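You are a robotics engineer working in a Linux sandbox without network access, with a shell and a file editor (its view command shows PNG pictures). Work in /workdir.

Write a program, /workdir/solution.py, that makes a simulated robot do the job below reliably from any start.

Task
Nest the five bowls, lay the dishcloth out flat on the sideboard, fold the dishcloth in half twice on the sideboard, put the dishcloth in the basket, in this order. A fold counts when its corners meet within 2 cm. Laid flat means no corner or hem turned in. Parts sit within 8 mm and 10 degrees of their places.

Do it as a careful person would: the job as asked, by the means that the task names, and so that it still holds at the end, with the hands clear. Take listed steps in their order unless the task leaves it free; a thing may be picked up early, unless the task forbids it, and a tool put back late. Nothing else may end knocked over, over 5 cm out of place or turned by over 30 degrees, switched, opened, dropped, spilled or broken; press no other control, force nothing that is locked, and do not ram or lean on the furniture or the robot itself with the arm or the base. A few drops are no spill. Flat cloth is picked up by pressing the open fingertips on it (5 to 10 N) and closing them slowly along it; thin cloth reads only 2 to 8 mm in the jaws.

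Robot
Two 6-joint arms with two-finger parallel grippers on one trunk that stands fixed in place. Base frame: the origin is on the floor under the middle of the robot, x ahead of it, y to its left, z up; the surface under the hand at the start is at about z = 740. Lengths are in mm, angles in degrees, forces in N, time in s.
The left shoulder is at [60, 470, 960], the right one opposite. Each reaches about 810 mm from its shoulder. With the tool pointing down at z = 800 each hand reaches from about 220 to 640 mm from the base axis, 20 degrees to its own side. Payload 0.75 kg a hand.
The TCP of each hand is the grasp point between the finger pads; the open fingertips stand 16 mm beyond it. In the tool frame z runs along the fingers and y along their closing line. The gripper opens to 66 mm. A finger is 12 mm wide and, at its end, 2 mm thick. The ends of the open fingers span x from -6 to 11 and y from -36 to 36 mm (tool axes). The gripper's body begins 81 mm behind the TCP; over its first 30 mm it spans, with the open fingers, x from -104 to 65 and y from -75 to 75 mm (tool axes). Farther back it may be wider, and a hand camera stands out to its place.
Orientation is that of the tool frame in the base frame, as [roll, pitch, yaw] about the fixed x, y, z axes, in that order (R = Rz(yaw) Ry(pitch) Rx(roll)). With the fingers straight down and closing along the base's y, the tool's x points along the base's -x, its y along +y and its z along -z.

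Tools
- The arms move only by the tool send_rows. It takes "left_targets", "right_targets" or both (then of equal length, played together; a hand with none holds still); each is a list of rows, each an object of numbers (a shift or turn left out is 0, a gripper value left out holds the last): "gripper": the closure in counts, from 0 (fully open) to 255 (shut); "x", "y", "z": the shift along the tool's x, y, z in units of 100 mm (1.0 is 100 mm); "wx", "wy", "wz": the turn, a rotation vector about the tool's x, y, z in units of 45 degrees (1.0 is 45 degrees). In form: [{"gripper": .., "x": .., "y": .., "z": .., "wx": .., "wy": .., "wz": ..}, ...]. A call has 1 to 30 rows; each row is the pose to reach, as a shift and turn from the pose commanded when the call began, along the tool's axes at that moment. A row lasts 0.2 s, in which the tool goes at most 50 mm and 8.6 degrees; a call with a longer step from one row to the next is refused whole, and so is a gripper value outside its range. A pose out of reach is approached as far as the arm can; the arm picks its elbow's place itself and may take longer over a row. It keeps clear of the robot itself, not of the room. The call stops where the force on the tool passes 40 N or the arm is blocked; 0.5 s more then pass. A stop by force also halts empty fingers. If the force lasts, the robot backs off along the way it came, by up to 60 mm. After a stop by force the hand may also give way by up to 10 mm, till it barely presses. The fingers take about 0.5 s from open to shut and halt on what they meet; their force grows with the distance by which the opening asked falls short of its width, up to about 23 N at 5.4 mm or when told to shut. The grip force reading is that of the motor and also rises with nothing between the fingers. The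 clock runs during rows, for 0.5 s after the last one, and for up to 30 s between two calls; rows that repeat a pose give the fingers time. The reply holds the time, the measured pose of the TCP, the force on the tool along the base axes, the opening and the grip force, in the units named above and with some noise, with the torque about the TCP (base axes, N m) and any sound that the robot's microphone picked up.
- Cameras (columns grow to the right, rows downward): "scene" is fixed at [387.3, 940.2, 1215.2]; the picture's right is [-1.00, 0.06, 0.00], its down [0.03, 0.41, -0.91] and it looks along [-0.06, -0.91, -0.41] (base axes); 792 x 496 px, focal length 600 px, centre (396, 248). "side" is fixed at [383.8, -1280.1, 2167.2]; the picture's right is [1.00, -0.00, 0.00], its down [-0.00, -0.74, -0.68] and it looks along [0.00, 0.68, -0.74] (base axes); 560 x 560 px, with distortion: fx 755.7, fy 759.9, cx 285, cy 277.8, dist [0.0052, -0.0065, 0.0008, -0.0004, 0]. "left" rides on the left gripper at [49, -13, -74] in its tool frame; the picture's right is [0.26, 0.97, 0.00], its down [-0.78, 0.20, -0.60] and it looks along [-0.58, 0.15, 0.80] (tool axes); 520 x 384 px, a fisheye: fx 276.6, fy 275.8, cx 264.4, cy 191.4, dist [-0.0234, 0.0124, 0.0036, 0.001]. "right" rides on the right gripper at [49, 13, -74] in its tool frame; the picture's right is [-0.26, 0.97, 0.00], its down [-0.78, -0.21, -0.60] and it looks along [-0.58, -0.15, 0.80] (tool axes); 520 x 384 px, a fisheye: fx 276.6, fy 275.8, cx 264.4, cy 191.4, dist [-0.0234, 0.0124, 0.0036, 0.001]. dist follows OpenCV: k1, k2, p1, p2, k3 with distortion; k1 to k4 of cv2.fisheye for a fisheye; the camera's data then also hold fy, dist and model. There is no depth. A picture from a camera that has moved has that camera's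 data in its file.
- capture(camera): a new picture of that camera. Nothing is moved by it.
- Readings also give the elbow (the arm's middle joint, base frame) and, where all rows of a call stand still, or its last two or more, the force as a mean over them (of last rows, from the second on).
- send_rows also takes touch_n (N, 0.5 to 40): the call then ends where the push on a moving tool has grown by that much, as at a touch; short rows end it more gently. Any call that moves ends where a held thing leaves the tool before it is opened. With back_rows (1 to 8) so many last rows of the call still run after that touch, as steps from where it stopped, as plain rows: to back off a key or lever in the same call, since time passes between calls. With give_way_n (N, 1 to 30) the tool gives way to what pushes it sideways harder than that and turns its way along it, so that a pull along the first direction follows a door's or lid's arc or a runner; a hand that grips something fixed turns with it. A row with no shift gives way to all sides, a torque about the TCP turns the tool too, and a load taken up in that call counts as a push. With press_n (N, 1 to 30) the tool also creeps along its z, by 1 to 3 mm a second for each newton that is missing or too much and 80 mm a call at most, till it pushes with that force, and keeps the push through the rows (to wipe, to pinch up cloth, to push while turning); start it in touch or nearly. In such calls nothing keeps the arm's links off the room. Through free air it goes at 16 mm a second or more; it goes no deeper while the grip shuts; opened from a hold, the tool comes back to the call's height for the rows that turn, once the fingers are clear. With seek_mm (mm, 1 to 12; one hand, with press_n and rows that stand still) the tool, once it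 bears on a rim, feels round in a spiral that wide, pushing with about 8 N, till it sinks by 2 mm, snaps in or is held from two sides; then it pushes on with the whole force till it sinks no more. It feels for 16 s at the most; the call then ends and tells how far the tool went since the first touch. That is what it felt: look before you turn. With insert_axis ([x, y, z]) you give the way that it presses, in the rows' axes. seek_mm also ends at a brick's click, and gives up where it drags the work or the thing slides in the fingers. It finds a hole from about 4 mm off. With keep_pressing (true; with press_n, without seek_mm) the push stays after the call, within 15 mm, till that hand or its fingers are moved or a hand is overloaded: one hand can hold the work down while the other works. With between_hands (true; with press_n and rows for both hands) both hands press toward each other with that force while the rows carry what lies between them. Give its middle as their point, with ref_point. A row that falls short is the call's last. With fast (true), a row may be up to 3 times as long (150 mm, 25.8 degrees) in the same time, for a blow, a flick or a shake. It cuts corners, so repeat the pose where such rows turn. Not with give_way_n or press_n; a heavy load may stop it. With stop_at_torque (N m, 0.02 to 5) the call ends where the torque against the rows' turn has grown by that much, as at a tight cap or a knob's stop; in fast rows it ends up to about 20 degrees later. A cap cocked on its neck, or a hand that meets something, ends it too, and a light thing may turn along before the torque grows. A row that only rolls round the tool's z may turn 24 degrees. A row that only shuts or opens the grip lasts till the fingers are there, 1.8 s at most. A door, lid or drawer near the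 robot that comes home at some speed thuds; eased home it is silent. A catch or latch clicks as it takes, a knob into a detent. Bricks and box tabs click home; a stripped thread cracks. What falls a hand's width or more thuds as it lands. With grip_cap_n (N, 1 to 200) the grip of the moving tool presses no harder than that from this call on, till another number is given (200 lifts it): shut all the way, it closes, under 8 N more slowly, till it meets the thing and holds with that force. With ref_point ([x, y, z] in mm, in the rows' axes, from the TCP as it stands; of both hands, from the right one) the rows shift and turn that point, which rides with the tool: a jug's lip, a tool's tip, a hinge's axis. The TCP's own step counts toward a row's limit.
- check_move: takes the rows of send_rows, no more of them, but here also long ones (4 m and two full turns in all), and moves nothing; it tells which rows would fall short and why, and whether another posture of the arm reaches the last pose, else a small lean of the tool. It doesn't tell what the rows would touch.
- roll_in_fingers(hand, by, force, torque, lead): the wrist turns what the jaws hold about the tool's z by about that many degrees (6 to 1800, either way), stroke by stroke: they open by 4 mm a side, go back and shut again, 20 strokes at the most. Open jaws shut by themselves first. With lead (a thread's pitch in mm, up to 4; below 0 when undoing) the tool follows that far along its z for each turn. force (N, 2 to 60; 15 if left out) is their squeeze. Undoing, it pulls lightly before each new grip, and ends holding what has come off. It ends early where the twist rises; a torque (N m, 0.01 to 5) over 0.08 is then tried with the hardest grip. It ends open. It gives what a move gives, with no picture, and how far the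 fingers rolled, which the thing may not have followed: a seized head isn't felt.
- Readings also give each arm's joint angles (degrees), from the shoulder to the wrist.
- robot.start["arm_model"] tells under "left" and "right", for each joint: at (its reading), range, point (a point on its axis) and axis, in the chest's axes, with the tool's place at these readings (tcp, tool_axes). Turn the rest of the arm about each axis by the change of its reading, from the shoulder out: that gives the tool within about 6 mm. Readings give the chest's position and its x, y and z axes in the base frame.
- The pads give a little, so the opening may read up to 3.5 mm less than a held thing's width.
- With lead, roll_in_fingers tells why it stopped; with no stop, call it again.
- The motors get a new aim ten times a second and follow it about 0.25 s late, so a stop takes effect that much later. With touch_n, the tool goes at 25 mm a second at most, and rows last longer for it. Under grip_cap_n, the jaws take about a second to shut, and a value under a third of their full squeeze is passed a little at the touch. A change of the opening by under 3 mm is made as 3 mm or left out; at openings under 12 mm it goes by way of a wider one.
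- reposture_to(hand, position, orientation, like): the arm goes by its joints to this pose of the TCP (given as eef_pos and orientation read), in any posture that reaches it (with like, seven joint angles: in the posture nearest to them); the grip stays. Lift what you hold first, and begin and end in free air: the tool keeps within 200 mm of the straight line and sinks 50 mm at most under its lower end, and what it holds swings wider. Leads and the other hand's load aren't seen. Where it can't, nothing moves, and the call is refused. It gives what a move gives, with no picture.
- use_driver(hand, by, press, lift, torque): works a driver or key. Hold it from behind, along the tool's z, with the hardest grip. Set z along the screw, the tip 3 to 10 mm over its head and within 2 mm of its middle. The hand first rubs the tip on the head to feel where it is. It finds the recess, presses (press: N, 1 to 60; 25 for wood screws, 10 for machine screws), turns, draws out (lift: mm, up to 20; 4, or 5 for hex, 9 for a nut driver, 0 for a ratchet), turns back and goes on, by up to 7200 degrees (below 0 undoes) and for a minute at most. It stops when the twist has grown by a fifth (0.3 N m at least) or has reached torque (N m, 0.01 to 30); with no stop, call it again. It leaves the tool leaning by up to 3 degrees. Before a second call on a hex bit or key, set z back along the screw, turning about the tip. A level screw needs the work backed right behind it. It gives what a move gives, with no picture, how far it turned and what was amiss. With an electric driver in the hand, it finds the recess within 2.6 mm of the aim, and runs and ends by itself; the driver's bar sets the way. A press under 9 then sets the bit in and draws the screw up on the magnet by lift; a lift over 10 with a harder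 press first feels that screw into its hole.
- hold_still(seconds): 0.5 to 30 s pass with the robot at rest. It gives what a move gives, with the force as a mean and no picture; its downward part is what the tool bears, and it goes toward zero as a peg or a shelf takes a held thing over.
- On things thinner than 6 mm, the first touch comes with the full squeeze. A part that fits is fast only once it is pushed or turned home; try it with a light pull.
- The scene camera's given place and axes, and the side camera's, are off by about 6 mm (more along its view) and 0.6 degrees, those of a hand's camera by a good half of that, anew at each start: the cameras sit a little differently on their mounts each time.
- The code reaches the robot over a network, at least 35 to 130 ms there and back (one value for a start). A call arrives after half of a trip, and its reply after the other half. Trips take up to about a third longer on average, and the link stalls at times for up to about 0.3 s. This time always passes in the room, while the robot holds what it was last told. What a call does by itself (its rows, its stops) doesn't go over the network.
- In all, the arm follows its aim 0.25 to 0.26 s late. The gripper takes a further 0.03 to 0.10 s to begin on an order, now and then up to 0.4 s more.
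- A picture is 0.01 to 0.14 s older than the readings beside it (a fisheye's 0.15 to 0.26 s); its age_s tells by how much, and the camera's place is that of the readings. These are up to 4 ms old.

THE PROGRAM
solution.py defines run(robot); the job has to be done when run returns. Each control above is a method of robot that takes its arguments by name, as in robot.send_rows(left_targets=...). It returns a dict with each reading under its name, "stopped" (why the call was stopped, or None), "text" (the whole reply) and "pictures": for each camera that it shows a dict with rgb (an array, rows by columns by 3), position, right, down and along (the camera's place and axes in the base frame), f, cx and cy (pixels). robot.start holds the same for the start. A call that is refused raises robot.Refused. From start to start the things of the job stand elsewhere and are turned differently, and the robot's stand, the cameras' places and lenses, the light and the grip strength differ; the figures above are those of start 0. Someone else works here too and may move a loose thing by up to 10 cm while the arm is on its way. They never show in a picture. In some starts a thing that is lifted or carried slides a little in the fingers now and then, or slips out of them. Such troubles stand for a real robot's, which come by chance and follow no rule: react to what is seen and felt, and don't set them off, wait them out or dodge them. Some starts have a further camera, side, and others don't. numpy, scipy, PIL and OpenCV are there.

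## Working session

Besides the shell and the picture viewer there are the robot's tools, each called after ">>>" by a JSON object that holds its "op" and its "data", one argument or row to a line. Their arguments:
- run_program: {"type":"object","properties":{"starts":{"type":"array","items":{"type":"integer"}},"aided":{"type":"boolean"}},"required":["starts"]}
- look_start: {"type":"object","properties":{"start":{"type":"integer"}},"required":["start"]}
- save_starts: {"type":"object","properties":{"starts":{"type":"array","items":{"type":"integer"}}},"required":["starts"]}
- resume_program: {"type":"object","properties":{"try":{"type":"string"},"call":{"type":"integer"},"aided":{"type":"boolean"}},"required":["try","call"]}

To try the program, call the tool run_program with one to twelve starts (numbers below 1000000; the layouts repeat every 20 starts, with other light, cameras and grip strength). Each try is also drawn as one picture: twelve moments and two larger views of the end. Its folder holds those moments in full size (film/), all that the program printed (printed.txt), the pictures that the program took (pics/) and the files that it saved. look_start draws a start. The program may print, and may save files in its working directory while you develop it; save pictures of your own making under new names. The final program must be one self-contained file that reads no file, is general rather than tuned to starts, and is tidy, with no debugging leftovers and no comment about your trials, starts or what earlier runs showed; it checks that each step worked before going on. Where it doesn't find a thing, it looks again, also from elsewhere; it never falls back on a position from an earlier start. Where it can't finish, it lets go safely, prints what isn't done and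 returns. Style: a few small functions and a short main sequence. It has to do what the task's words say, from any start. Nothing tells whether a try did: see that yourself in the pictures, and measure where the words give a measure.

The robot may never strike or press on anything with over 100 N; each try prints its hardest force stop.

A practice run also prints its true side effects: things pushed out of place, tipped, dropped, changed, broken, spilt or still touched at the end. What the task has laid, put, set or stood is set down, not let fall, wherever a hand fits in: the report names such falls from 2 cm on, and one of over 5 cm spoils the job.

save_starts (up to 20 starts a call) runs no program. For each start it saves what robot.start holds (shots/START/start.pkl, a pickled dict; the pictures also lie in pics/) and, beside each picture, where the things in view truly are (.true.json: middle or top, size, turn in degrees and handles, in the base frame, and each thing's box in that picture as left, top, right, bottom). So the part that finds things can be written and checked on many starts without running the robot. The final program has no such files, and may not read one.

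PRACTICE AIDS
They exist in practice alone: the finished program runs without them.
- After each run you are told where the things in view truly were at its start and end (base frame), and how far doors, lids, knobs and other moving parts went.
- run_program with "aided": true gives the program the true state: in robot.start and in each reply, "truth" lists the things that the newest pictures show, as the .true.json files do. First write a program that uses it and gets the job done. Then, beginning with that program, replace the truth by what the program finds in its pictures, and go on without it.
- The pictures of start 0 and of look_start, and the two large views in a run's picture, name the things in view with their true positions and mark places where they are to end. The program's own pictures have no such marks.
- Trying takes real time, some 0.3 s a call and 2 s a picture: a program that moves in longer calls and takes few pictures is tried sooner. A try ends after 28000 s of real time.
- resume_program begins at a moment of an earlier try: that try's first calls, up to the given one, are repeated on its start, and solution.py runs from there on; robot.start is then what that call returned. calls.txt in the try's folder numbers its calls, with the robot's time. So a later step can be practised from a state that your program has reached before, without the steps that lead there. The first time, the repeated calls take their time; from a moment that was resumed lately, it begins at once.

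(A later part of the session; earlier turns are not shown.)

```bash
cd /workdir && cat src/3_bowls.py
```

```text
# ---------------------------------------------------------------- nesting the bowls

BITE = 11.0                                   # how far the fingertips go down a bowl's wall
CARRY = 62.0                                  # height of a carried bowl's foot: over all the rims
NARROWING = np.geomspace(12, 0.8, 10)


def find_bowl(view, bowl, bowls, within=130):
    """Update the bowl's place from a view; False if it does not show there, standing upright."""
    sights, weights = bowl.sightings(view, bowls, within)
    if len(sights) < 18:
        return False
    height = bowl.place[2] - TOP
    middle = view.on_level(bowl.blob(view, within).mean(0), height + 0.7 * bowl.height)
    best, best_count = None, 0
    for start in (bowl.place, middle):
        xy = fit(lambda xy: bowl.misses(view, sights, at(xy, height)) * weights,
                 start[:2], (60, 60), NARROWING)
        count = (abs(bowl.misses(view, sights, at(xy, height))) < 2.5).sum()
        if count > best_count:
            best, best_count = xy, count
    span = bowl.rim / np.linalg.norm(middle - view.eye) * view.focal[0]
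    if best_count < max(0.45 * len(sights), 0.4 * span):
        return False
    bowl.place = at(best, height)
    return True


def overlook(body, arm, point, distance=230):
    """A view of a point from as nearly straight above as the arm allows."""
    sight = np.array([-0.33, 0.08 * arm.side, 0.94])
    bearing = np.degrees(np.arctan2(*(point - arm.points[0])[1::-1]))
    for lean, heading in ((-16, 0), (-8, 0), (0, 0), (10, bearing), (20, bearing), (30, bearing)):
        axes = pointing(0, lean, heading)
        pose = point - axes @ (distance * sight + arm.mount[0] - TIP), axes
        if arm.ease(pose) > 8 and body.room(pose) > 15:
            break
    travel(body, arm, pose, rest=2, width=OPEN)
    return body.look(arm)


def travel(body, arm, pose, clearance=75.0, **how):
    """Go to a pose by a way on which the fingertips keep a height over the sideboard."""
    start, end = [(at(p, max(p[2] - TOP, clearance)), axes) for p, axes in (arm.goal, pose)]
    route = [start] if start[0][2] > arm.goal[0][2] + 1 else []
    joints = arm.posture(pose)
    if joints is not None and abs(joints - arm.aim)[5] > 80:
        for share in (1 / 3, 2 / 3):
            route.append((between(start, end, share)[0], arm.pose_at(arm.aim + share * (joints - arm.aim))[1]))
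    route += [end] if end[0][2] > pose[0][2] + 1 else []
    body.go({arm: route + [pose]}, **how)


def search_bowl(body, arm, bowl, bowls):
    """Look for a bowl from over its last place, then from over other parts of the sideboard."""
    for point in (bowl.place, at((400, 330)), at((520, 300)), at((480, 150)), at((360, 150))):
        view = overlook(body, arm, point + 25 * UP, 270)
        for other in bowls:
            if other is not bowl and other.place[2] == TOP:
                find_bowl(view, other, bowls)
        if find_bowl(view, bowl, bowls, 250):
            return
    raise Unfinished(f"the {bowl.name} bowl was not found standing upright")


def rim_grip(bowl, foot, bearing, flip, lean):
    """Pose of the fingers astride the bowl's wall, on the side that the bearing names."""
    out = level(bearing)
    down, across = -unit(UP + bowl.flare * out), flip * unit(out - bowl.flare * UP)
    axes = np.column_stack([np.cross(across, down), across, down]) @ turn([0, lean, 0])
    return foot + UP * (bowl.height - BITE) + out * (bowl.rim - 1.3 - bowl.flare * BITE), axes


def plan_grip(body, arm, bowl, host, standing):
    """Choose (bearing, flip, lean) to take a bowl and the bearing at which to set it in its host."""
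    def cost(foot, bearing, flip, lean):
        pose = rim_grip(bowl, foot, bearing, flip, lean)
        facing = np.degrees(np.arccos(np.clip(-unit(pose[1][:2, 0])[0], -1, 1)))
        if body.room(pose) < 8 or facing > 125:
            return np.inf
        ease = min(arm.ease(pose), arm.ease(shifted(pose, CARRY * UP)))
        return (np.inf if ease < 0 else max(0, 25 - ease) + max(0, 30 - body.room(pose))
                + 0.2 * abs(lean) + 0.02 * facing)

    def crowding(bearing):
        finger = bowl.place + level(bearing) * (bowl.rim + 12)
        gap = min(np.linalg.norm((other.place - finger)[:2]) - other.rim for other in standing)
        return 3 * max(0, 22 - gap)

    plans = []
    for flip in (-1, 1):
        for lean in (0, -12, 12, -24, 24):
            picks = {b: cost(bowl.place, b, flip, lean) + crowding(b) for b in range(0, 360, 15)}
            puts = {b: cost(host.place, b, flip, lean) for b in range(0, 360, 15)}
            for pick in picks:
                for put in puts:
                    swing = abs((put - pick + 180) % 360 - 180)
                    if swing <= 90:
                        plans.append((picks[pick] + puts[put] + 0.05 * swing, pick, flip, lean, put))
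    if not np.isfinite(min(plans)[0]):
        raise Unfinished(f"the {bowl.name} bowl is out of reach")
    return min(plans)[1:]


def held_pose(view, bowl, bowls, grip):
    """Foot and axes of a held bowl as seen from the fingertips, or None if it is not in them."""
    tip, axes = view.tool[0] + view.tool[1] @ TIP, view.tool[1]
    gripped = rim_grip(bowl, np.zeros(3), *grip)

    def hanging(x):
        spin = turn(x[3:]) @ gripped[1].T
        return x[:3] - spin @ gripped[0], spin

    def misses(x):
        foot, spin = hanging(x)
        return bowl.misses(view, sights, tip + axes @ foot, axes @ spin)

    contour = contours(shrink(grow(view.coloured(*bowl.colour), 1), 1), 1500)
    if not contour:
        return None
    sights, weights = view.outline(np.vstack(contour[:2]), bowl.barred(view, bowls))
    if len(sights) < 15:
        return None
    x = fit(lambda x: misses(x) * weights, np.zeros(6), (1, 0.4, 2, 1.5, 6, 1.5), 2 * NARROWING)
    trace("held", bowl.name, x.round(1), len(sights), (abs(misses(x)) < 3).mean().round(2))
    if (abs(misses(x)) < 3).mean() < 0.35 or x[2] > BITE + 4:
        return None
    return hanging(x)


def pick_bowl(body, arm, bowl, bowls, host):
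    """Take a bowl by its rim and lift it; the grip and the bearing planned for setting it down."""
    standing = [other for other in bowls if other is not bowl]
    for _ in range(5):
        planned = bowl.place
        *grip, put = plan_grip(body, arm, bowl, host, standing)
        lift = UP * (68 + BITE - bowl.height)
        travel(body, arm, shifted(rim_grip(bowl, planned, *grip), lift), width=OPEN, tolerance=2.5, rest=2)
        if not find_bowl(body.look(arm), bowl, bowls):
            search_bowl(body, arm, bowl, bowls)
        elif np.linalg.norm(bowl.place - planned) < 12:
            break
    else:
        raise Unfinished(f"the {bowl.name} bowl could not be lined up")
    trace("pick", bowl.name, bowl.place.round(1), (bowl.place - planned).round(1), grip, put)
    pose = rim_grip(bowl, bowl.place, *grip)
    body.fingers([arm], 22)
    body.go({arm: [shifted(pose, 22 * unit(UP + bowl.flare * level(grip[0]))), pose]}, speed=70, tolerance=1.2)
    trace("at", (arm.pose[0] - pose[0]).round(1), arm.force)
    body.fingers([arm], 0, rows=4)
    body.go({arm: [shifted(pose, CARRY * UP)]}, speed=90, rest=2)
    return grip, put


def nest_one(body, arm, bowl, bowls, host):
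    """Carry a bowl over its host and lower it in; False if it left the fingers on the way."""
    grip, put = pick_bowl(body, arm, bowl, bowls, host)
    base = bowls[0]
    seat = base.height - bowl.height
    if held_pose(body.look(arm), bowl, bowls, grip) is None:
        return False
    body.go({arm: [rim_grip(bowl, at(host.place, CARRY), put, *grip[1:])]}, speed=130, tolerance=2, rest=2)
    view = body.look(arm)
    held = held_pose(view, bowl, bowls, grip)
    if held is None:
        return False
    before = base.place
    if find_bowl(view, base, bowls):
        trace("base", (base.place - before).round(1))
        base.place = before
    tilt = np.cross(arm.goal[1] @ held[1][:, 2], UP)
    axes = turn(unit(tilt) * np.degrees(np.arcsin(np.linalg.norm(tilt)))) @ arm.goal[1]

    def pose(height):
        return at((host.place + base.place) / 2, height) - axes @ held[0], axes

    body.go({arm: [pose(CARRY), pose(seat + 22)]}, speed=80, tolerance=1.2)
    body.go({arm: [pose(seat + 5)]}, speed=40)
    trace("put", (arm.pose[0] - arm.goal[0]).round(1), arm.force, arm.width)
    body.go({arm: [shifted(arm.goal, -2 * level(put))]}, width=8, rest=3)
    body.go({arm: [shifted(arm.goal, 25 * unit(UP + bowl.flare * level(put)))]}, speed=60, rest=0)
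    bowl.place = at(host.place, seat)
    return True


def nest_bowls(body, bowls):
    arm = body.left
    for host, bowl in zip(bowls, bowls[1:]):
        for _ in range(4):
            if nest_one(body, arm, bowl, bowls, host):
                view = overlook(body, arm, at(host.place, 50), 190)
                for each in bowls[:bowls.index(bowl) + 1]:
                    trace("nested", each.name, find_bowl(view, each, bowls), each.place.round(1))
                break
            body.fingers([arm], OPEN)
            search_bowl(body, arm, bowl, bowls)
        else:
            raise Unfinished(f"the {bowl.name} bowl could not be nested")



def slide_nest(body, bowls, y):
    """Push the nest along the sideboard to y, cradled between the open fingertips."""
    arm, base = body.left, bowls[0]

    def cradle(foot_y, height):
        return at((base.place[0], foot_y - 44), height), pointing(90, 24, 90)

    travel(body, arm, cradle(base.place[1] - 22, 75), width=OPEN)
    body.go({arm: [cradle(base.place[1] - 16, 18)]}, speed=70, tolerance=2)
    body.look(arm)
    body.go({arm: [cradle(y, 18)]}, speed=40, rest=2)
    trace(arm.force, (arm.pose[0] - arm.goal[0]).round(1))
    body.look(arm)
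    body.go({arm: [cradle(y - 20, 22), cradle(y - 25, 80)]}, speed=70)
    for bowl in bowls:
        bowl.place = np.array([base.place[0], y, bowl.place[2]])
```

```bash
cd /workdir && cat dev/hook.py dev/xp.py dev/xq.py dev/xr.py
```

```text
# ---- development hook
import pickle, os, sys, traceback, time
_LOG=[]; _T=[0.0]; _B=[0]; _TR=open('trace.txt','w') if os.path.exists('solution.py') and os.path.exists('printed.txt') else sys.stdout
np.set_printoptions(linewidth=200,suppress=True)
def trace(*a): print('%.0f #%d'%(_T[0],len(_LOG)+_B[0]),*a,file=_TR,flush=True)
class Tap:
    def __init__(s,robot): s.robot=robot; s.start=robot.start; s.Refused=robot.Refused; s.truth=robot.start.get('truth')
    def __getattr__(s,n):
        def f(**k):
            r=getattr(s.robot,n)(**k)
            _T[0]=r.get('t',_T[0]); s.truth=r.get('truth',s.truth)
            _LOG.append((n,{a:b for a,b in k.items() if 'targets' not in a},{a:b for a,b in r.items() if a!='pictures'}))
            if r.get('stopped') or n!='capture':
                extra=[l for l in r['text'].split('\n') if not l.startswith(('t:','left_','right_','chest')) and 'joints allow' not in l and not l.startswith('stops so far')]
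                if extra: trace('!!',n,' | '.join(extra)[:300])
            return r
        return f
_VIEWS=[]
_look=Body.look
def _look2(self,arm):
    v=_look(self,arm); _VIEWS.append((len(_LOG),arm.name,v.joints,v.width,v.eye,v.axes,v.tool)); return v
Body.look=_look2
def checkpoint(body,name,*things):
    rb=body.robot; body.robot=None
    st=dict(call=len(_LOG)+_B[0],arms=[dict(a.__dict__) for a in body.arms],front=body.front,wall=body.wall,things=[[dict(t.__dict__) for t in x] if isinstance(x,list) and hasattr(x[0],'__dict__') else x for x in things])
    body.robot=rb; pickle.dump(st,open(name+'.pkl','wb')); trace('checkpoint',name)
def restore(robot,path):
    st=pickle.load(open(path,'rb')); body=Body.__new__(Body); body.robot=robot
    body.arms=tuple(Arm.__new__(Arm) for _ in range(2)); body.left,body.right=body.arms
    for a,d in zip(body.arms,st['arms']): a.__dict__.update(d)
    body.front,body.wall=st['front'],st['wall']; _B[0]=st['call']
    bowls=bowl_set()
    for b,d in zip(bowls,st['things'][0]): b.place=d['place']
    return body,bowls,st['things'][1:]
def run(robot):
    try: main(Tap(robot))
    except Exception:
        trace(traceback.format_exc()[-900:]); print(traceback.format_exc()[-300:])
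    pickle.dump((_LOG,_VIEWS),open('log.pkl','wb')); pickle.dump(_CMD,open('cmd.pkl','wb'))
def cloth_truth(body,cam='left'):
    rb=body.robot
    for t in rb.truth or []:
        if t['name']=='dishcloth': return t
def tc(body,label=''):
    t=cloth_truth(body)
    trace('CLOTH',label,None if t is None else (np.array(t['own_corners']).astype(int).tolist(),t['top_z'],t['lies_open']))
    return None if t is None else np.array(t['own_corners'])
def st(body,l='',arms=None):
    trace(l,*[(a.name[0],a.pose[0].round(1).tolist(),(a.pose[0]-a.goal[0]).round(1).tolist(),a.force.tolist(),a.width) for a in (arms or body.arms)])
_CMD=[]
_send=Body.send
def _send2(self,commands,grip=None,**o):
    r=_send(self,commands,grip,**o)
    rep=_LOG[-1][2]
    for a in commands: _CMD.append((len(_LOG)+_B[0],a.name,a.command,a.aim,a.joints,a.force,np.array(rep[a.name+'_moment']),a.chain(a.joints)[2]))
    return r
Body.send=_send2
def hold(point,yaw,lean,roll=0):
    return point+UP*6.5*abs(np.sin(np.radians(lean))),pointing(yaw,lean,yaw)@turn([roll,0,0])
def route(*ws): return {a:[w[a] for w in ws] for a in ws[0]}
def bearing(v): return np.degrees(np.arctan2(v[1],v[0]))
def xtouch(body,P,force=7,top=3.0):
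    arms=list(P); depth={a:top for a in arms}
    for k in range(8):
        body.go({a:[shifted(P[a],depth[a]*UP)] for a in arms},speed=30,rest=2)
        soft=[a for a in arms if a.force[2]<force]
        if not soft: break
        for a in soft: depth[a]-=3
    st(body,'touch',arms); return {a:a.pose[0][2]-P[a][0][2] for a in arms}
def xclose(body,arms,width):
    ws=list(np.arange(width-9,13,-8.5))+[0] if width>31 else [width*.7,width*.45,0]; body.send({a:[a.command]*len(ws) for a in arms},ws)
def xpinch(body,P,width=30,look=False,top=3.0):
    arms=list(P)
    for a in arms: travel(body,a,shifted(P[a],70*UP),width=width)
    body.go({a:[shifted(P[a],20*UP)] for a in arms},speed=80,tolerance=1.2)
    dz=xtouch(body,P,8,top)
    if look: [body.look(a) for a in arms]
    xclose(body,arms,width); st(body,'shut',arms)
    if look: [body.look(a) for a in arms]
    tc(body,'shut')
    return dz
def xview(body,c=(400,-20),d=400):
    L,R=body.arms
    travel(body,L,body.park_pose(L))
    overlook(body,R,at(c),d); return tc(body,'view')
def xflat(body):
    L,R=arms=body.arms
    body.look(L); T=tc(body)
    if T is None: T=xview(body)
    C={L:at(T[3]),R:at(T[2])}
    P={a:hold(C[a]-level(45*a.side)*12,-45*a.side,22) for a in arms}
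    xpinch(body,P)
    Y=5
    def both(x,h,w=161,yaw=-45,lean=20): return {a:hold(at((x,Y+a.side*w),h),yaw*a.side,lean) for a in arms}
    body.go({a:[shifted(P[a],40*UP)] for a in arms},speed=60)
    body.go(route(both(450,290,150),both(300,280)),speed=110,rest=6); tc(body,'hang')
    body.go(route(both(305,255),both(415,140),both(520,28),both(545,12)),speed=80); st(body,'laid'); tc(body,'laid')
    body.fingers(arms,22)
    body.go(route(both(545,40)),speed=60); T=tc(body,'released'); body.fingers(arms,0)
    P=both(549,0,165,lean=15)
    body.go({a:[shifted(P[a],20*UP)] for a in arms},speed=60); xtouch(body,P,6)
    body.go({a:[shifted(P[a],60*UP)] for a in arms},speed=60); tc(body,'pressed')
    xview(body,(420,0),430)




def looks(body): return [body.look(a) for a in body.arms]
def scene(body): body.robot.capture(camera='scene')
def true_grips(body,B,length):
    L,R=body.arms; b={L:B[0],R:B[1]}; ey=unit(B[0]-B[1]); out={}
    for a in body.arms:
        d=a.pose[0]-b[a]; u=-a.side*(d@ey); out[a]=np.array([u,length-np.linalg.norm(d-(d@ey)*ey)])
    trace('GRIPS',[g.round(1) for g in out.values()]); return out
def xhover(body,P,width=34):
    arms=list(P)
    for a in arms: travel(body,a,shifted(P[a],70*UP),width=width)
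    body.go({a:[shifted(P[a],22*UP)] for a in arms},speed=80,tolerance=1.2)
    body.go({a:[P[a]] for a in arms},speed=40,tolerance=1.0); st(body,'hover'); looks(body)
    xclose(body,arms,width); st(body,'shut',arms); tc(body,'shut')
def zlay1(body,bottom,Y=80):
    L,R=arms=body.arms
    G={a:np.array([22.,20.]) for a in arms}; F=[Y,0]
    def both(x,h,slope=90,slack=2,yaw=-45,lean=22):
        n=np.array([np.cos(np.radians(slope)),0,-np.sin(np.radians(slope))]); spin=turn(F[1]*UP)
        return {a:hold(at((460,F[0]),h)+spin@(np.array([x-460,a.side*(180-G[a][0]-slack),0])+(G[a][1]-20)*n),F[1]+yaw*a.side,lean) for a in arms}
    body.go({a:[shifted(a.goal,50*UP)] for a in arms},speed=60,rest=2); looks(body)
    x0=(L.goal[0][0]+R.goal[0][0])/2
    body.go(route(both(max(x0,320),280,slack=8,yaw=-70),both(500,280,slack=8,lean=30)),speed=110,rest=8); G.update(true_grips(body,tc(body,'hang')[bottom],280)); looks(body)
    body.go(route(both(500,280,lean=30),both(495,252,lean=30),both(430,225,75),both(290,135,60),both(315,125,90)),speed=70); T=tc(body,'apex')[bottom]; looks(body)
    m=(T[0]+T[1])/2; F[1]=bearing(T[0]-T[1])-90; F[0]=m[1]-(m[0]-460)*np.tan(np.radians(F[1])); x=m[0]-23
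    body.go(route(both(x-75,108,120),both(x-35,75,145),both(x-10,40,165),both(x,18,180)),speed=60); st(body,'laid'); tc(body,'laid')
    body.fingers(arms,22)
    body.go(route(both(x,60,180)),speed=60); body.fingers(arms,OPEN); T=tc(body,'released'); looks(body); scene(body)
    return T
def xpinch1(body,a,P,width,film=False,force=8):
    travel(body,a,shifted(P,70*UP),width=width)
    body.go({a:[shifted(P,20*UP)]},speed=80,tolerance=1.2)
    xtouch(body,{a:P},force); trace('M',(np.array(_LOG[-1][2][a.name+'_moment'])@a.pose[1]).round(2))
    if film:
        body.look(a)
        for w in (width*.75,width*.52,width*.3,0):
            body.send({a:[a.command]},[w]); body.look(a)
    else: xclose(body,[a],width)
    st(body,'shut',[a]); tc(body,'shut')
def xpress(body,a,xy,yaw,lean=10,heading=None,width=0,force=6,slide=None,label='pressed',h0=35,stay=False):
    P=(at(xy,6.5*np.sin(np.radians(lean))),pointing(yaw,lean,yaw if heading is None else heading))
    travel(body,a,shifted(P,h0*UP),clearance=h0,width=width,tolerance=1.5)
    xtouch(body,{a:P},force)
    if slide is not None: body.go({a:[shifted(a.goal,np.array([*slide,0.]))]},speed=30,rest=2); st(body,'slid',[a])
    tc(body,'down')
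    if not stay: body.go({a:[shifted(a.goal,45*UP)]},speed=60,rest=2)
    return tc(body,label)
def fold1(body,Y=90,w=160):
    L,R=arms=body.arms
    travel(body,R,(at((400,-200),150),pointing(0))); travel(body,L,(at((400,200),150),pointing(0)))
    for a,i in ((R,2),(L,3)):
        body.look(a); T=tc(body); P=hold(at(T[i])-level(45*a.side)*14,-45*a.side,22)
        xpinch1(body,a,P,34)
        body.go({a:[shifted(P,20*UP),shifted(P,np.array([-10,-30*a.side,25]))]},speed=50)
    F=[Y,0]
    def both(x,h,w=w,yaw=-45,lean=22):
        spin=turn(F[1]*UP)
        return {a:hold(at((460,F[0]),h)+spin@np.array([x-460,a.side*w,0]),F[1]+yaw*a.side,lean) for a in arms}
    body.go({a:[shifted(a.goal,50*UP)] for a in arms},speed=60,rest=2)
    body.go(route(both(500,280,w-6,lean=30)),speed=110,rest=8); true_grips(body,tc(body,'hang')[[0,1]],280); looks(body)
    body.go(route(both(500,280,lean=30),both(495,252,lean=30),both(430,225),both(290,135),both(315,125)),speed=70); T=tc(body,'apex')[[0,1]]; looks(body)
    m=(T[0]+T[1])/2; F[1]=bearing(T[0]-T[1])-90; F[0]=m[1]-(m[0]-460)*np.tan(np.radians(F[1])); x=m[0]-15
    body.go(route(both(x-80,108),both(x-40,75),both(x-12,40),both(x,14)),speed=60,tolerance=1.5); st(body,'laid'); tc(body,'laid'); looks(body)
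    body.fingers(arms,26)
    body.go(route(both(x,60)),speed=60); body.fingers(arms,OPEN); T=tc(body,'released'); looks(body)
    return T
def fold2_carry(body,Y=0,x0=345):
    L,R=arms=body.arms
    c0=(L.goal[0]+R.goal[0])/2; a0=bearing(R.goal[0]-L.goal[0]); w=np.linalg.norm((R.goal[0]-L.goal[0])[:2])/2
    yl,yr=[np.degrees(np.arctan2(-a.goal[1][0,1],a.goal[1][1,1])) for a in arms]; trace('w',w,a0,yl,yr)
    def turned(f,h):
        c=c0[:2]+f*(np.array([x0,Y])-c0[:2]); ang=a0+f*(-90-a0); d=w*level(ang)[:2]
        return {L:(at(c-d,h),pointing(-45+ang,30,-45-30*f)),R:(at(c+d,h),pointing(YR+ang,30,110-35*f))}
    body.go(route(turned(0,60),turned(0.1,200),turned(0.4,330),turned(0.7,370),turned(1,370)),speed=90,rest=8); T=tc(body,'hang'); st(body,'hang'); scene(body)
    F=[Y,0]
    def both(x,h,lean=30):
        spin=turn(F[1]*UP)
        return {a:(at((x0,F[0]),h)+spin@np.array([x-x0,a.side*w,0]),pointing(F[1]+(-135 if a is L else YR-90),lean,-75*a.side)) for a in arms}
    body.go(route(both(x0,330),both(x0+75,290)),speed=70); tc(body,'touch'); scene(body)
    body.go(route(both(x0+220,175),both(x0+200,165)),speed=70); T=tc(body,'apex'); looks(body); scene(body); st(body)
    goal=(T[0]+T[3])/2+STACK; off=goal-both(x0,0)[R][0]; off[2]=0; trace('off',off.round(1))
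    way=[both(x0+115,140),both(x0+55,98),both(x0+18,50,27),both(x0,16,25)]
    body.go(route(*[{a:shifted(p[a],off) for a in arms} for p in way[:3]]),speed=60); T=tc(body,'low'); scene(body)
    goal=(T[0]+T[3])/2+STACK; off=goal-both(x0,0)[R][0]; off[2]=0; trace('off',off.round(1))
    body.go({a:[shifted(way[3][a],off)] for a in arms},speed=40,tolerance=1.5); tc(body,'laid'); st(body,'laid'); looks(body)
    body.fingers(arms,26)
    body.go({a:[shifted(a.goal,np.array([0,a.side*10,70]))] for a in arms},speed=60); T=tc(body,'released'); scene(body)
    xview(body,(430,0),300)
def roll_of(axes): return np.degrees(np.arcsin(axes[2,1]))
def bear(body,a,P,force=12,width=None):
    travel(body,a,shifted(P,50*UP),clearance=50,width=width)
    body.go({a:[shifted(P,14*UP)]},speed=80,tolerance=1.2)
    body.go({a:[shifted(P,3*UP)]},speed=40,rest=0)
    goal=shifted(P,2*UP); body.go({a:[goal]},press=force/2,rest=0); 
    for k in range(4):
        body.go({a:[goal]},press=force,rest=1)
        e=roll_of(a.pose[1])-roll_of(P[1]); M=np.array(_LOG[-1][2][a.name+'_moment'])@a.pose[1]
        trace('bear',a.name[0],(a.pose[0]-P[0]).round(1),a.force,'roll',e.round(2),'M',M.round(2))
        if abs(e)<0.3: break
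        goal=goal[0],turn(-e*unit(np.cross(goal[1][:,1],UP)))@goal[1]
def squeeze(body,a):
    ws=list(np.arange(a.width-7,12,-7))+[0]; body.send({a:[a.command]*len(ws)},ws); st(body,'shut',[a])
def mid1(body,Y=0,W=40):
    L,R=arms=body.arms
    travel(body,R,(at((400,-200),150),pointing(0))); travel(body,L,(at((400,200),150),pointing(0)))
    for a,i,j in ((R,1,2),(L,0,3)):
        body.look(a); T=tc(body); m=(T[i]+T[j])/2; b=bearing(T[j]-T[i])
        P=hold(at(m)-13*level(b+90*a.side),b-90*a.side,12)
        bear(body,a,P,12,W); body.look(a); squeeze(body,a); T=tc(body,'shut'); trace('dist',[np.linalg.norm(T[k]-a.pose[0]).round() for k in (i,j)]); looks(body)
        body.go({a:[shifted(P,8*UP)]},speed=50)
    w=np.linalg.norm((L.goal[0]-R.goal[0])[:2])/2; x0=(L.goal[0][0]+R.goal[0][0])/2; trace('w',w)
    def both(x,h,pitch=0):
        return {a:(at((x,Y+a.side*w),h),turn([0,-pitch,0])@pointing(-90*a.side,20,-90*a.side)) for a in arms}
    body.go(route(both(x0,90),both(x0-30,150),both(310,150)),speed=80,rest=5); tc(body,'hang'); scene(body)
    body.go(route(both(320,135),both(360,100),both(425,35,-15),both(460,16,-30)),speed=70); tc(body,'laid'); st(body); scene(body)
    body.fingers(arms,26)
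    body.go({a:[shifted(a.goal,np.array([15,0,50]))] for a in arms},speed=60); T=tc(body,'released'); trace(cloth_truth(body)['corners'])
def stand(body,a,P,force=7):
    body.go({a:[shifted(P,12*UP)]},speed=80,tolerance=1.2)
    body.go({a:[shifted(P,3*UP)]},speed=40,rest=0)
    goal=shifted(P,1*UP)
    for k in range(4):
        body.go({a:[goal]},press=force,rest=1)
        e=roll_of(a.pose[1])-roll_of(P[1]); M=np.array(_LOG[-1][2][a.name+'_moment'])@a.pose[1]
        if abs(e)<0.3: break
        goal=goal[0],turn(-e*unit(np.cross(goal[1][:,1],UP)))@goal[1]
    trace('stand',a.name[0],k,(a.pose[0]-P[0]).round(1),a.force,'roll',e.round(2),'M',M.round(2))
    a.command=a.joints+0.4*(a.command-a.joints)
def shut(body,a,step=7):
    for k in range(4):
        ws=list(np.arange(a.width-step,12,-step))+[0]
        if body.send({a:[a.command]*len(ws)},ws): break
    st(body,'shut',[a])
def beak(body,a,tip,out,lean=15,depth=21,width=OPEN,flip=False,film=False):
    P=at(tip)-level(out)*depth+UP*5.5*abs(np.sin(np.radians(lean))),pointing(out+180*flip,lean,out)
    travel(body,a,shifted(P,50*UP),clearance=50,width=width)
    stand(body,a,P)
    if film: body.look(a)
    shut(body,a)
    if film: body.look(a)
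    return P
def rel(body,T,idx):
    trace('REL',[((T[i]-a.pose[0])).round().tolist() for a,i in zip(body.arms,idx)])
def draw(body,a,tip,out,to,force=6):
    p=at(tip,2)-level(out)*24; b=bearing(p-a.points[0])
    for lean in (0,10,20,30,35):
        P=p+UP*5.5*np.sin(np.radians(lean)),pointing(b,lean,b)
        if a.ease(P)>14: break
    travel(body,a,shifted(P,45*UP),clearance=50,width=12)
    body.go({a:[shifted(P,14*UP)]},speed=80,tolerance=1.5)
    body.go({a:[shifted(P,2*UP)]},speed=40,rest=0); body.go({a:[P]},press=force); st(body,'draw',[a]); tc(body,'pressed')
< truncated lines 258-386 >
...th(x,9,roll=30),both(x,9)),speed=40); T=tc(body,'laid'); rel(body,T,(3,2))
    body.go(route(both(x,7)),press=6,speed=30); st(body,'down'); T=tc(body,'down'); looks(body)
    goal={}
    for a,i,j in ((L,3,0),(R,2,1)):
        d=T[j]-T[i]; d[2]=0; goal[a]=shifted(a.goal,d-level(F[1])*20)
    spread(body,goal,42); tc(body,'opened'); looks(body)
    body.go({a:[shifted(goal[a],55*UP)] for a in arms},speed=60,rest=2); body.fingers(arms,OPEN); looks(body)
    return tc(body,'released')
def roll_of(axes): return np.degrees(np.arcsin(axes[2,1]))
def own(body,a=None):
    if a is not None: body.look(a)
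    return np.array(cloth_truth(body)['own_corners'])
def draw_pose(body,a,p):
    b=bearing(p-a.points[0])
    for lean in (0,10,20,30,35):
        P=p+UP*5.5*np.sin(np.radians(lean)),pointing(b,lean,b)
        if a.ease(P)>14: break
    return P
def draws(body,jobs,force=6):
    """jobs {arm:(tip,out,to)}"""
    P={};Q={}
    for a,(tip,out,to) in jobs.items():
        p=at(tip,2)-level(out)*24; q=p+at(to)-at(tip)
        far=max((p,q),key=lambda v:np.linalg.norm(v-a.points[0])); F=draw_pose(body,a,far)
        P[a]=(at(p,F[0][2]-TOP),F[1]); Q[a]=(at(q,F[0][2]-TOP),F[1])
        travel(body,a,shifted(P[a],45*UP),clearance=55,width=12)
    body.go({a:[shifted(P[a],14*UP)] for a in P},speed=80,tolerance=1.5)
    body.go({a:[shifted(P[a],2*UP)] for a in P},speed=40,rest=0); body.go({a:[P[a]] for a in P},press=force)
    body.go({a:[Q[a]] for a in P},press=force,speed=40,rest=2)
    body.go({a:[shifted(Q[a],70*UP)] for a in P},speed=70); body.fingers(list(P),OPEN); [body.look(a) for a in P]; return tc(body,'drawn')
def flat5(body,Y=0,X=280):
    L,R=arms=body.arms
    travel(body,R,(at((400,-200),150),pointing(0))); travel(body,L,(at((400,200),150),pointing(0)))
    G=np.array([(X,Y+180),(X,Y-180),(X+280,Y-180),(X+280,Y+180)]); O=[135,-135,-45,45]; A=[L,R,R,L]
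    T=own(body,R)
    for i in (2,3,0,1): T=draws(body,{A[i]:(T[i],O[i],G[i])})
    xview(body,(420,0),430); T=own(body)
    for pair in ((2,0),(3,1)): T=draws(body,{A[i]:(T[i],O[i],G[i]+level(O[i])[:2]*3) for i in pair})
    xview(body,(420,0),430)
def stand_both(body,P,force=10):
    arms=list(P)
    body.go({a:[shifted(P[a],12*UP)] for a in arms},speed=80,tolerance=1.2)
    body.go({a:[shifted(P[a],4*UP)] for a in arms},speed=40,rest=0)
    goal={a:shifted(P[a],2.5*UP) for a in arms}
    for k in range(4):
        body.go({a:[goal[a]] for a in arms},press=force,rest=1)
        e={a:roll_of(a.pose[1])-roll_of(P[a][1]) for a in arms}
        if max(map(abs,e.values()))<0.3: break
        for a in arms:
            if abs(e[a])>=0.3: goal[a]=goal[a][0],turn(-e[a]*unit(np.cross(goal[a][1][:,1],UP)))@goal[a][1]
    trace('stand',k,[((a.pose[0]-P[a][0]).round(1).tolist(),a.force.tolist(),round(e[a],2)) for a in arms])
def shut_both(body,arms,step=7):
    for k in range(4):
        ws=list(np.arange(max(a.width for a in arms)-step,12,-step))+[0]
        if body.send({a:[a.command]*len(ws) for a in arms},ws): break
    st(body,'shut',arms)
def fold1e(body,Y=0,X=290):
    L,R=arms=body.arms
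    T=own(body,R); P={}
    for a,i,j in ((R,1,2),(L,0,3)):
        b=bearing(T[j]-T[i]); yaw=b-90*a.side
        P[a]=at(T[i]+(T[j]-T[i])*6/14,2.8)+level(yaw)*19,pointing(yaw,8,yaw)
        travel(body,a,shifted(P[a],40*UP),clearance=60,width=41)
    stand_both(body,P); shut_both(body,arms); tc(body,'shut'); looks(body)
    w=np.linalg.norm(P[L][0]-P[R][0])/2; D={a:np.zeros(3) for a in arms}
    def both(x,h,lean=5): return {a:(at((x,Y+a.side*w),h)+D[a],pointing(-90*a.side,lean,-90*a.side)) for a in arms}
    body.go(route(both(400,110),both(380,165),both(X-15,165)),speed=90,rest=6); T=tc(body,'hang'); scene(body)
    body.go(route(both(X-12,140),both(X+12,122),both(X+38,112)),speed=60,rest=2); T=tc(body,'base'); looks(body); scene(body)
    for a,i,j in ((R,1,2),(L,0,3)): D[a]=(T[j]-T[i])*[1,1,0]-[14,0,0]
    trace('D',list(D.values()))
    body.go(route(both(X+38,110),both(X+40,96),both(X+62,72)),speed=50,rest=2); T=tc(body,'touched'); looks(body)
    body.go(route(both(X+100,32),both(X+112,16)),speed=50,rest=2); T=tc(body,'low'); looks(body)
    for k in range(3):
        E={a:(T[j]-T[i])*[1,1,0] for a,i,j in ((R,1,2),(L,0,3))}
        if max(e[0] for e in E.values())<3: break
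        for a in arms: D[a]=D[a]+[max(E[a][0],0),E[a][1]*.5,0]
        body.go(route(both(X+112,14)),speed=40,rest=2); T=tc(body,'pulled')
    st(body); looks(body); scene(body)
    body.fingers(arms,22)
    body.go({a:[shifted(a.goal,55*UP)] for a in arms},speed=60,rest=2); body.fingers(arms,OPEN); looks(body)
    return tc(body,'released')
def gaps(T): return [(T[j]-T[i]).round().tolist() for i,j in ((0,3),(1,2))]
def fold1f(body,Y=75,X=295,skew=0):
    L,R=arms=body.arms
    T=own(body,R); P={}
    for a,i,j in ((R,1,2),(L,0,3)):
        b=bearing(T[j]-T[i]); yaw=b-90*a.side
        P[a]=at((T[i]+T[j])/2,2.8)+level(yaw)*19,pointing(yaw+skew,8,yaw+skew)
        travel(body,a,shifted(P[a],40*UP),clearance=60,width=41)
    stand_both(body,P); shut_both(body,arms); trace(gaps(tc(body,'shut'))); looks(body)
    w=np.linalg.norm(P[L][0]-P[R][0])/2-1; c=(P[L][0]+P[R][0])/2
    def both(x,h,y=Y,lean=5,roll=0): return {a:(at((x,y+a.side*w),h),turn([0,roll,0])@pointing(-90*a.side,lean,-90*a.side)) for a in arms}
    body.go(route(both(c[0],150,c[1])),speed=70,rest=3); trace(gaps(tc(body,'lifted')))
    body.go(route(both(X+165,145)),speed=70,rest=6); trace(gaps(tc(body,'hang'))); scene(body); looks(body)
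    body.go(route(both(X+160,130),both(X+125,110)),speed=60,rest=2); trace(gaps(tc(body,'base'))); scene(body)
    body.go(route(both(X+70,70)),speed=60,rest=0); trace(gaps(tc(body,'mid')))
    body.go(route(both(X+20,25,roll=10),both(X,12,roll=20)),speed=60,rest=2); trace(gaps(tc(body,'low'))); st(body); looks(body); scene(body)
    body.fingers(arms,24)
    body.go({a:[shifted(a.goal,np.array([-10,0,55]))] for a in arms},speed=60,rest=2); body.fingers(arms,OPEN); looks(body); scene(body)
    trace(gaps(tc(body,'released')))
def spread4(T): return round(max(np.linalg.norm(p-q) for p in T for q in T),1)
def sweep_shut(body,a,toward,press=0,step=6):
    """close with the finger on the side `toward` standing still"""
    w0=a.width; ws=list(np.arange(w0-step,12,-step))+[4,0,0]; g=a.goal
    poses=[shifted(g,toward*(w0-max(w,6))/2) for w in ws]
    cmds,a.aim,a.lead=a.commands_along(poses,press)
    ok=body.send({a:cmds},ws)
    if not ok: body.fingers([a],0)
    st(body,'swept',[a])
def take_end(body):
    L,R=arms=body.arms
    T=own(body,R); C=np.array(cloth_truth(body)['corners']); E=C[np.argmin(C[:,0]+C[:,1])]
    travel(body,L,(at((330,200),150),pointing(60)))
    tip=(T[1]+T[2])/2
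    P=at(tip,5.5*np.sin(np.radians(15)))-level(-45)*22,pointing(135,15,135)
    travel(body,R,shifted(P,50*UP),clearance=60,width=OPEN); body.look(R)
    stand(body,R,P); shut(body,R); body.look(R); T=tc(body,'beak'); trace((T[[1,2]]-R.pose[0]).round())
    body.go({R:[shifted(P,6*UP),(at(P[0]+level(-45)*6,14),pointing(135,45,135))]},speed=40,rest=2); body.look(R); tc(body,'leant')
    C=np.array(cloth_truth(body)['corners']); E=C[np.argmin(C[:,0]+C[:,1])]; trace('E',E)
    Q=at((E[0]+7,E[1]+19),4+5.5*np.sin(np.radians(30))),pointing(90,30,-90)
    travel(body,L,shifted(Q,-50*Q[1][:,2]),clearance=40,width=36); body.look(L)
    body.go({L:[shifted(Q,14*UP)]},speed=80,tolerance=1.2); body.go({L:[shifted(Q,2*UP)]},speed=40,rest=0); body.go({L:[Q]},press=4); st(body,'on',[L]); body.look(L)
    sweep_shut(body,L,level(0),press=3); body.look(L); tc(body,'pinched'); scene(body)
def zlay2(body,x0=320,Y=0):
    L,R=arms=body.arms
    c0=(L.goal[0]+R.goal[0])/2; a0=bearing(R.goal[0]-L.goal[0]); w=np.linalg.norm((R.goal[0]-L.goal[0])[:2])/2; trace('w',w,a0)
    def pair(c,h,ang,f=1,lean=30):
        d=w*level(ang)[:2]
        return {L:(at(c-d,h),pointing(90+ang,30+(lean-30)*f,-90+10*f)),R:(at(c+d,h),pointing(135+ang,45+(lean-45)*f,135-55*f))}
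    def turned(f,h): return pair(c0[:2]+f*(np.array([x0+10,Y])-c0[:2]),h,a0+f*(-90-a0),f)
    up=lambda h,dy: {a:shifted(p,np.array([0,dy,0.])) for a,p in turned(0,h).items()}
    body.go(route(up(50,5),up(200,40),turned(0.2,330),turned(0.6,368),turned(1,368)),speed=90,rest=8); T=tc(body,'hang'); st(body,'hang'); scene(body); looks(body)
    F=np.zeros(2)
    def both(x,h,lean=30): return pair(np.array([x,Y])+F,h,-90,1,lean)
    body.go(route(both(x0,352),both(x0+35,325),both(x0+75,285)),speed=70); tc(body,'touch'); scene(body); looks(body)
    body.go(route(both(x0+190,172,30)),speed=70,rest=2); T=tc(body,'apex'); looks(body); scene(body); st(body)
    def aim(T):
        goal=(T[0]+T[3])/2+level(45)*15; F[:]+=(goal-both(x0,0)[R][0])[:2]; trace('off',F.round(1))
    way=lambda: [both(x0+105,125),both(x0+50,80),both(x0+16,42),both(x0,14)]
    aim(T); body.go(route(*way()[:3]),speed=60); T=tc(body,'low'); scene(body); looks(body)
    aim(T); body.go(route(way()[3]),speed=40,tolerance=1.5); T=tc(body,'laid'); trace(spread4(T),(T-R.pose[0]).round().tolist()); st(body,'laid'); looks(body)
    body.fingers(arms,26)
    body.go({a:[shifted(a.goal,np.array([0,a.side*20,70]))] for a in arms},speed=60); body.fingers(arms,OPEN); T=tc(body,'released'); trace(spread4(T)); scene(body); looks(body)
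def pinch_test(body,a,xy,force,step,rep,width=41,yaw=-180):
    P=at(xy,4.5),pointing(yaw,5,0)
    travel(body,a,shifted(P,40*UP),clearance=60,width=width)
    stand_both(body,{a:P},force); T0=own(body,a)
    for k in range(3):
        ws=[w for w in np.arange(a.width-step,12,-step) for _ in range(rep)]+[0,0]
        if body.send({a:[a.command]*len(ws)},ws): break
    st(body,'shut',[a]); T=own(body,a); trace('moved',(T-T0).round().tolist())
    body.go({a:[shifted(P,25*UP)]},speed=40,rest=2); T=own(body,a); trace('up',a.width,(T-T0).round().tolist())
    body.go({a:[shifted(P,4*UP)]},speed=40); body.fingers([a],width); body.go({a:[shifted(P,60*UP)]},speed=60)

def soft_pinch(body,a,P,force=5,width=41,step=3.2,rep=2):
    stand_both(body,{a:P},force); T0=own(body,a)
    for k in range(3):
        ws=[w for w in np.arange(a.width-step,12,-step) for _ in range(rep)]+[0,0,0]
        if body.send({a:[a.command]*len(ws)},ws): break
    st(body,'shut',[a]); T=own(body,a); trace('moved',(T-T0).round().tolist())
def take_middle(body):
    L,R=arms=body.arms
    T=own(body,R); C=np.array(cloth_truth(body)['corners']); C=C[np.argsort(C[:,0])[:2]]
    n=bearing((T[0]+T[3]-T[1]-T[2]))-90; m=T.mean(0); crease=m-level(n)*((m-C.mean(0))@level(n)); trace('strip',n,m,crease)
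    travel(body,L,(at((330,220),150),pointing(0)))
    P=at(m-level(n)*20,4.5),pointing(n+180,5,n)
    travel(body,R,shifted(P,40*UP),clearance=60,width=41)
    soft_pinch(body,R,P)
    body.go({R:[shifted(P,8*UP),(at(P[0],22),pointing(n+180,45,n+135))]},speed=40,rest=2); body.look(R); trace(R.width,gaps(tc(body,'leant')))
    Q=at(crease+level(n)*26,5+5.5*np.sin(np.radians(18))),pointing(n,18,n)
    travel(body,L,shifted(Q,np.array([0,70,30.])),clearance=40,width=41); body.go({L:[shifted(Q,22*UP)]},speed=70); body.look(L); scene(body)
    soft_pinch(body,L,Q); scene(body)
    return n
def lay2(body,n,X=312,Y=0):
    L,R=arms=body.arms
    c0=(L.goal[0]+R.goal[0])/2; w=np.linalg.norm((R.goal[0]-L.goal[0])[:2])/2; trace('w',w)
    def pair(c,h,ang,f=1,roll=0):
        d=w*level(ang)[:2]; spin=turn([0,roll,0])
        return {L:(at(c-d,h),spin@pointing(ang,18+10*f,ang)),R:(at(c+d,h),spin@pointing(ang+180,45-17*f,ang+135+45*f))}
    def turned(f,h): return pair(c0[:2]+f*(np.array([430,Y])-c0[:2]),h,n+f*(-90-n),f)
    body.go(route(turned(0,30),turned(0,190)),speed=70,rest=3); trace(gaps(tc(body,'lifted'))); scene(body)
    def both(x,h,roll=0): return pair(np.array([x,Y]),h,-90,1,roll)
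    body.go(route(turned(0.33,195),turned(0.66,195),turned(1,195),both(X+205,186)),speed=70,rest=6); T=tc(body,'hang'); st(body); scene(body); looks(body)
    body.go(route(both(X+200,170),both(X+165,150)),speed=60,rest=2); tc(body,'base'); scene(body)
    body.go(route(both(X+85,85)),speed=60,rest=0); tc(body,'mid')
    body.go(route(both(X+20,28,5),both(X,14,10)),speed=60,rest=2); trace(spread4(tc(body,'low'))); st(body); looks(body); scene(body)
    body.fingers(arms,24)
    body.go({a:[shifted(a.goal,np.array([-8,20*a.side,55]))] for a in arms},speed=60,rest=2); body.fingers(arms,OPEN); looks(body); scene(body)
    trace(spread4(tc(body,'released')))
def shut_on(body,arms,step=3.2,rep=2):
    held={a:(a.command,a.aim,a.lead) for a in arms}; wait=0
    for k in range(5):
        w0=max(a.width for a in arms)
        ws=[w0]*wait+[w for w in np.arange(w0-step,12,-step) for _ in range(rep)]+[0,0,0]
        done=body.send({a:[held[a][0]]*len(ws) for a in arms},ws)
        for a in arms: a.aim,a.lead=held[a][1:]
        if done: break
        wait=2; st(body,'stop',arms)
    st(body,'shut',arms)
def take_middle2(body,force=5):
    L,R=arms=body.arms
    T=own(body,R); C=np.array(cloth_truth(body)['corners']); C=C[np.argsort(C[:,0])[:2]]
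    n=bearing((T[0]+T[3]-T[1]-T[2]))-90; m=T.mean(0); crease=m-level(n)*((m-C.mean(0))@level(n)); trace('strip',n,m,crease)
    P={L:(at(m-level(n)*21,5),pointing(n,-5,n)),R:(at(crease+level(n)*20,5+5.5*np.sin(np.radians(32))),pointing(n,32,n))}
    travel(body,R,shifted(P[R],np.array([0,-120,50.])),clearance=60,width=41)
    travel(body,L,shifted(P[L],25*UP),clearance=60,width=41)
    body.go({R:[shifted(P[R],25*UP)]},speed=80); looks(body); scene(body)
    stand_both(body,P,force); T0=own(body,L); body.look(R)
    shut_on(body,arms); T=own(body,L); body.look(R); trace('moved',(T-T0).round().tolist()); scene(body)
    return n,P
def lay3(body,n,P,X=305,Y=0):
    L,R=arms=body.arms
    c0=(P[L][0]+P[R][0])[:2]/2; w=np.linalg.norm((P[R][0]-P[L][0])[:2])/2+1; trace('w',w)
    def pair(c,h,ang,ll=-25,lr=25,roll=0,more=2):
        d=(w+more)*level(ang)[:2]; spin=turn([0,roll,0]); c=np.array(c,float)
        return {L:(at(c+d,h),spin@pointing(ang,ll,ang)),R:(at(c-d,h),spin@pointing(ang,lr,ang))}
    body.go(route(pair(c0,20,n,-5,32,0,0),pair(c0,100,n,-3,34,0,0),pair(c0,190,n+15,0,36,0,0)),speed=70,rest=3); trace(gaps(tc(body,'lifted'))); scene(body)
    def both(x,h,roll=0): return pair((x,Y),h,90,roll=roll)
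    body.go(route(pair((385,45),195,45,-5,34),pair((400,25),195,70,-15,28),both(X+205,186)),speed=70,rest=6); T=tc(body,'hang'); st(body); scene(body); looks(body)
    body.go(route(both(X+200,170),both(X+165,150)),speed=60,rest=2); tc(body,'base'); scene(body)
    body.go(route(both(X+85,85)),speed=60,rest=0); tc(body,'mid')
    body.go(route(both(X+20,28,5),both(X,14,10)),speed=60,rest=2); trace(spread4(tc(body,'low'))); st(body); looks(body); scene(body)
    body.fingers(arms,24)
    body.go({a:[shifted(a.goal,np.array([-8,20*a.side,55]))] for a in arms},speed=60,rest=2); body.fingers(arms,OPEN); looks(body); scene(body)
    trace(spread4(tc(body,'released')))
```

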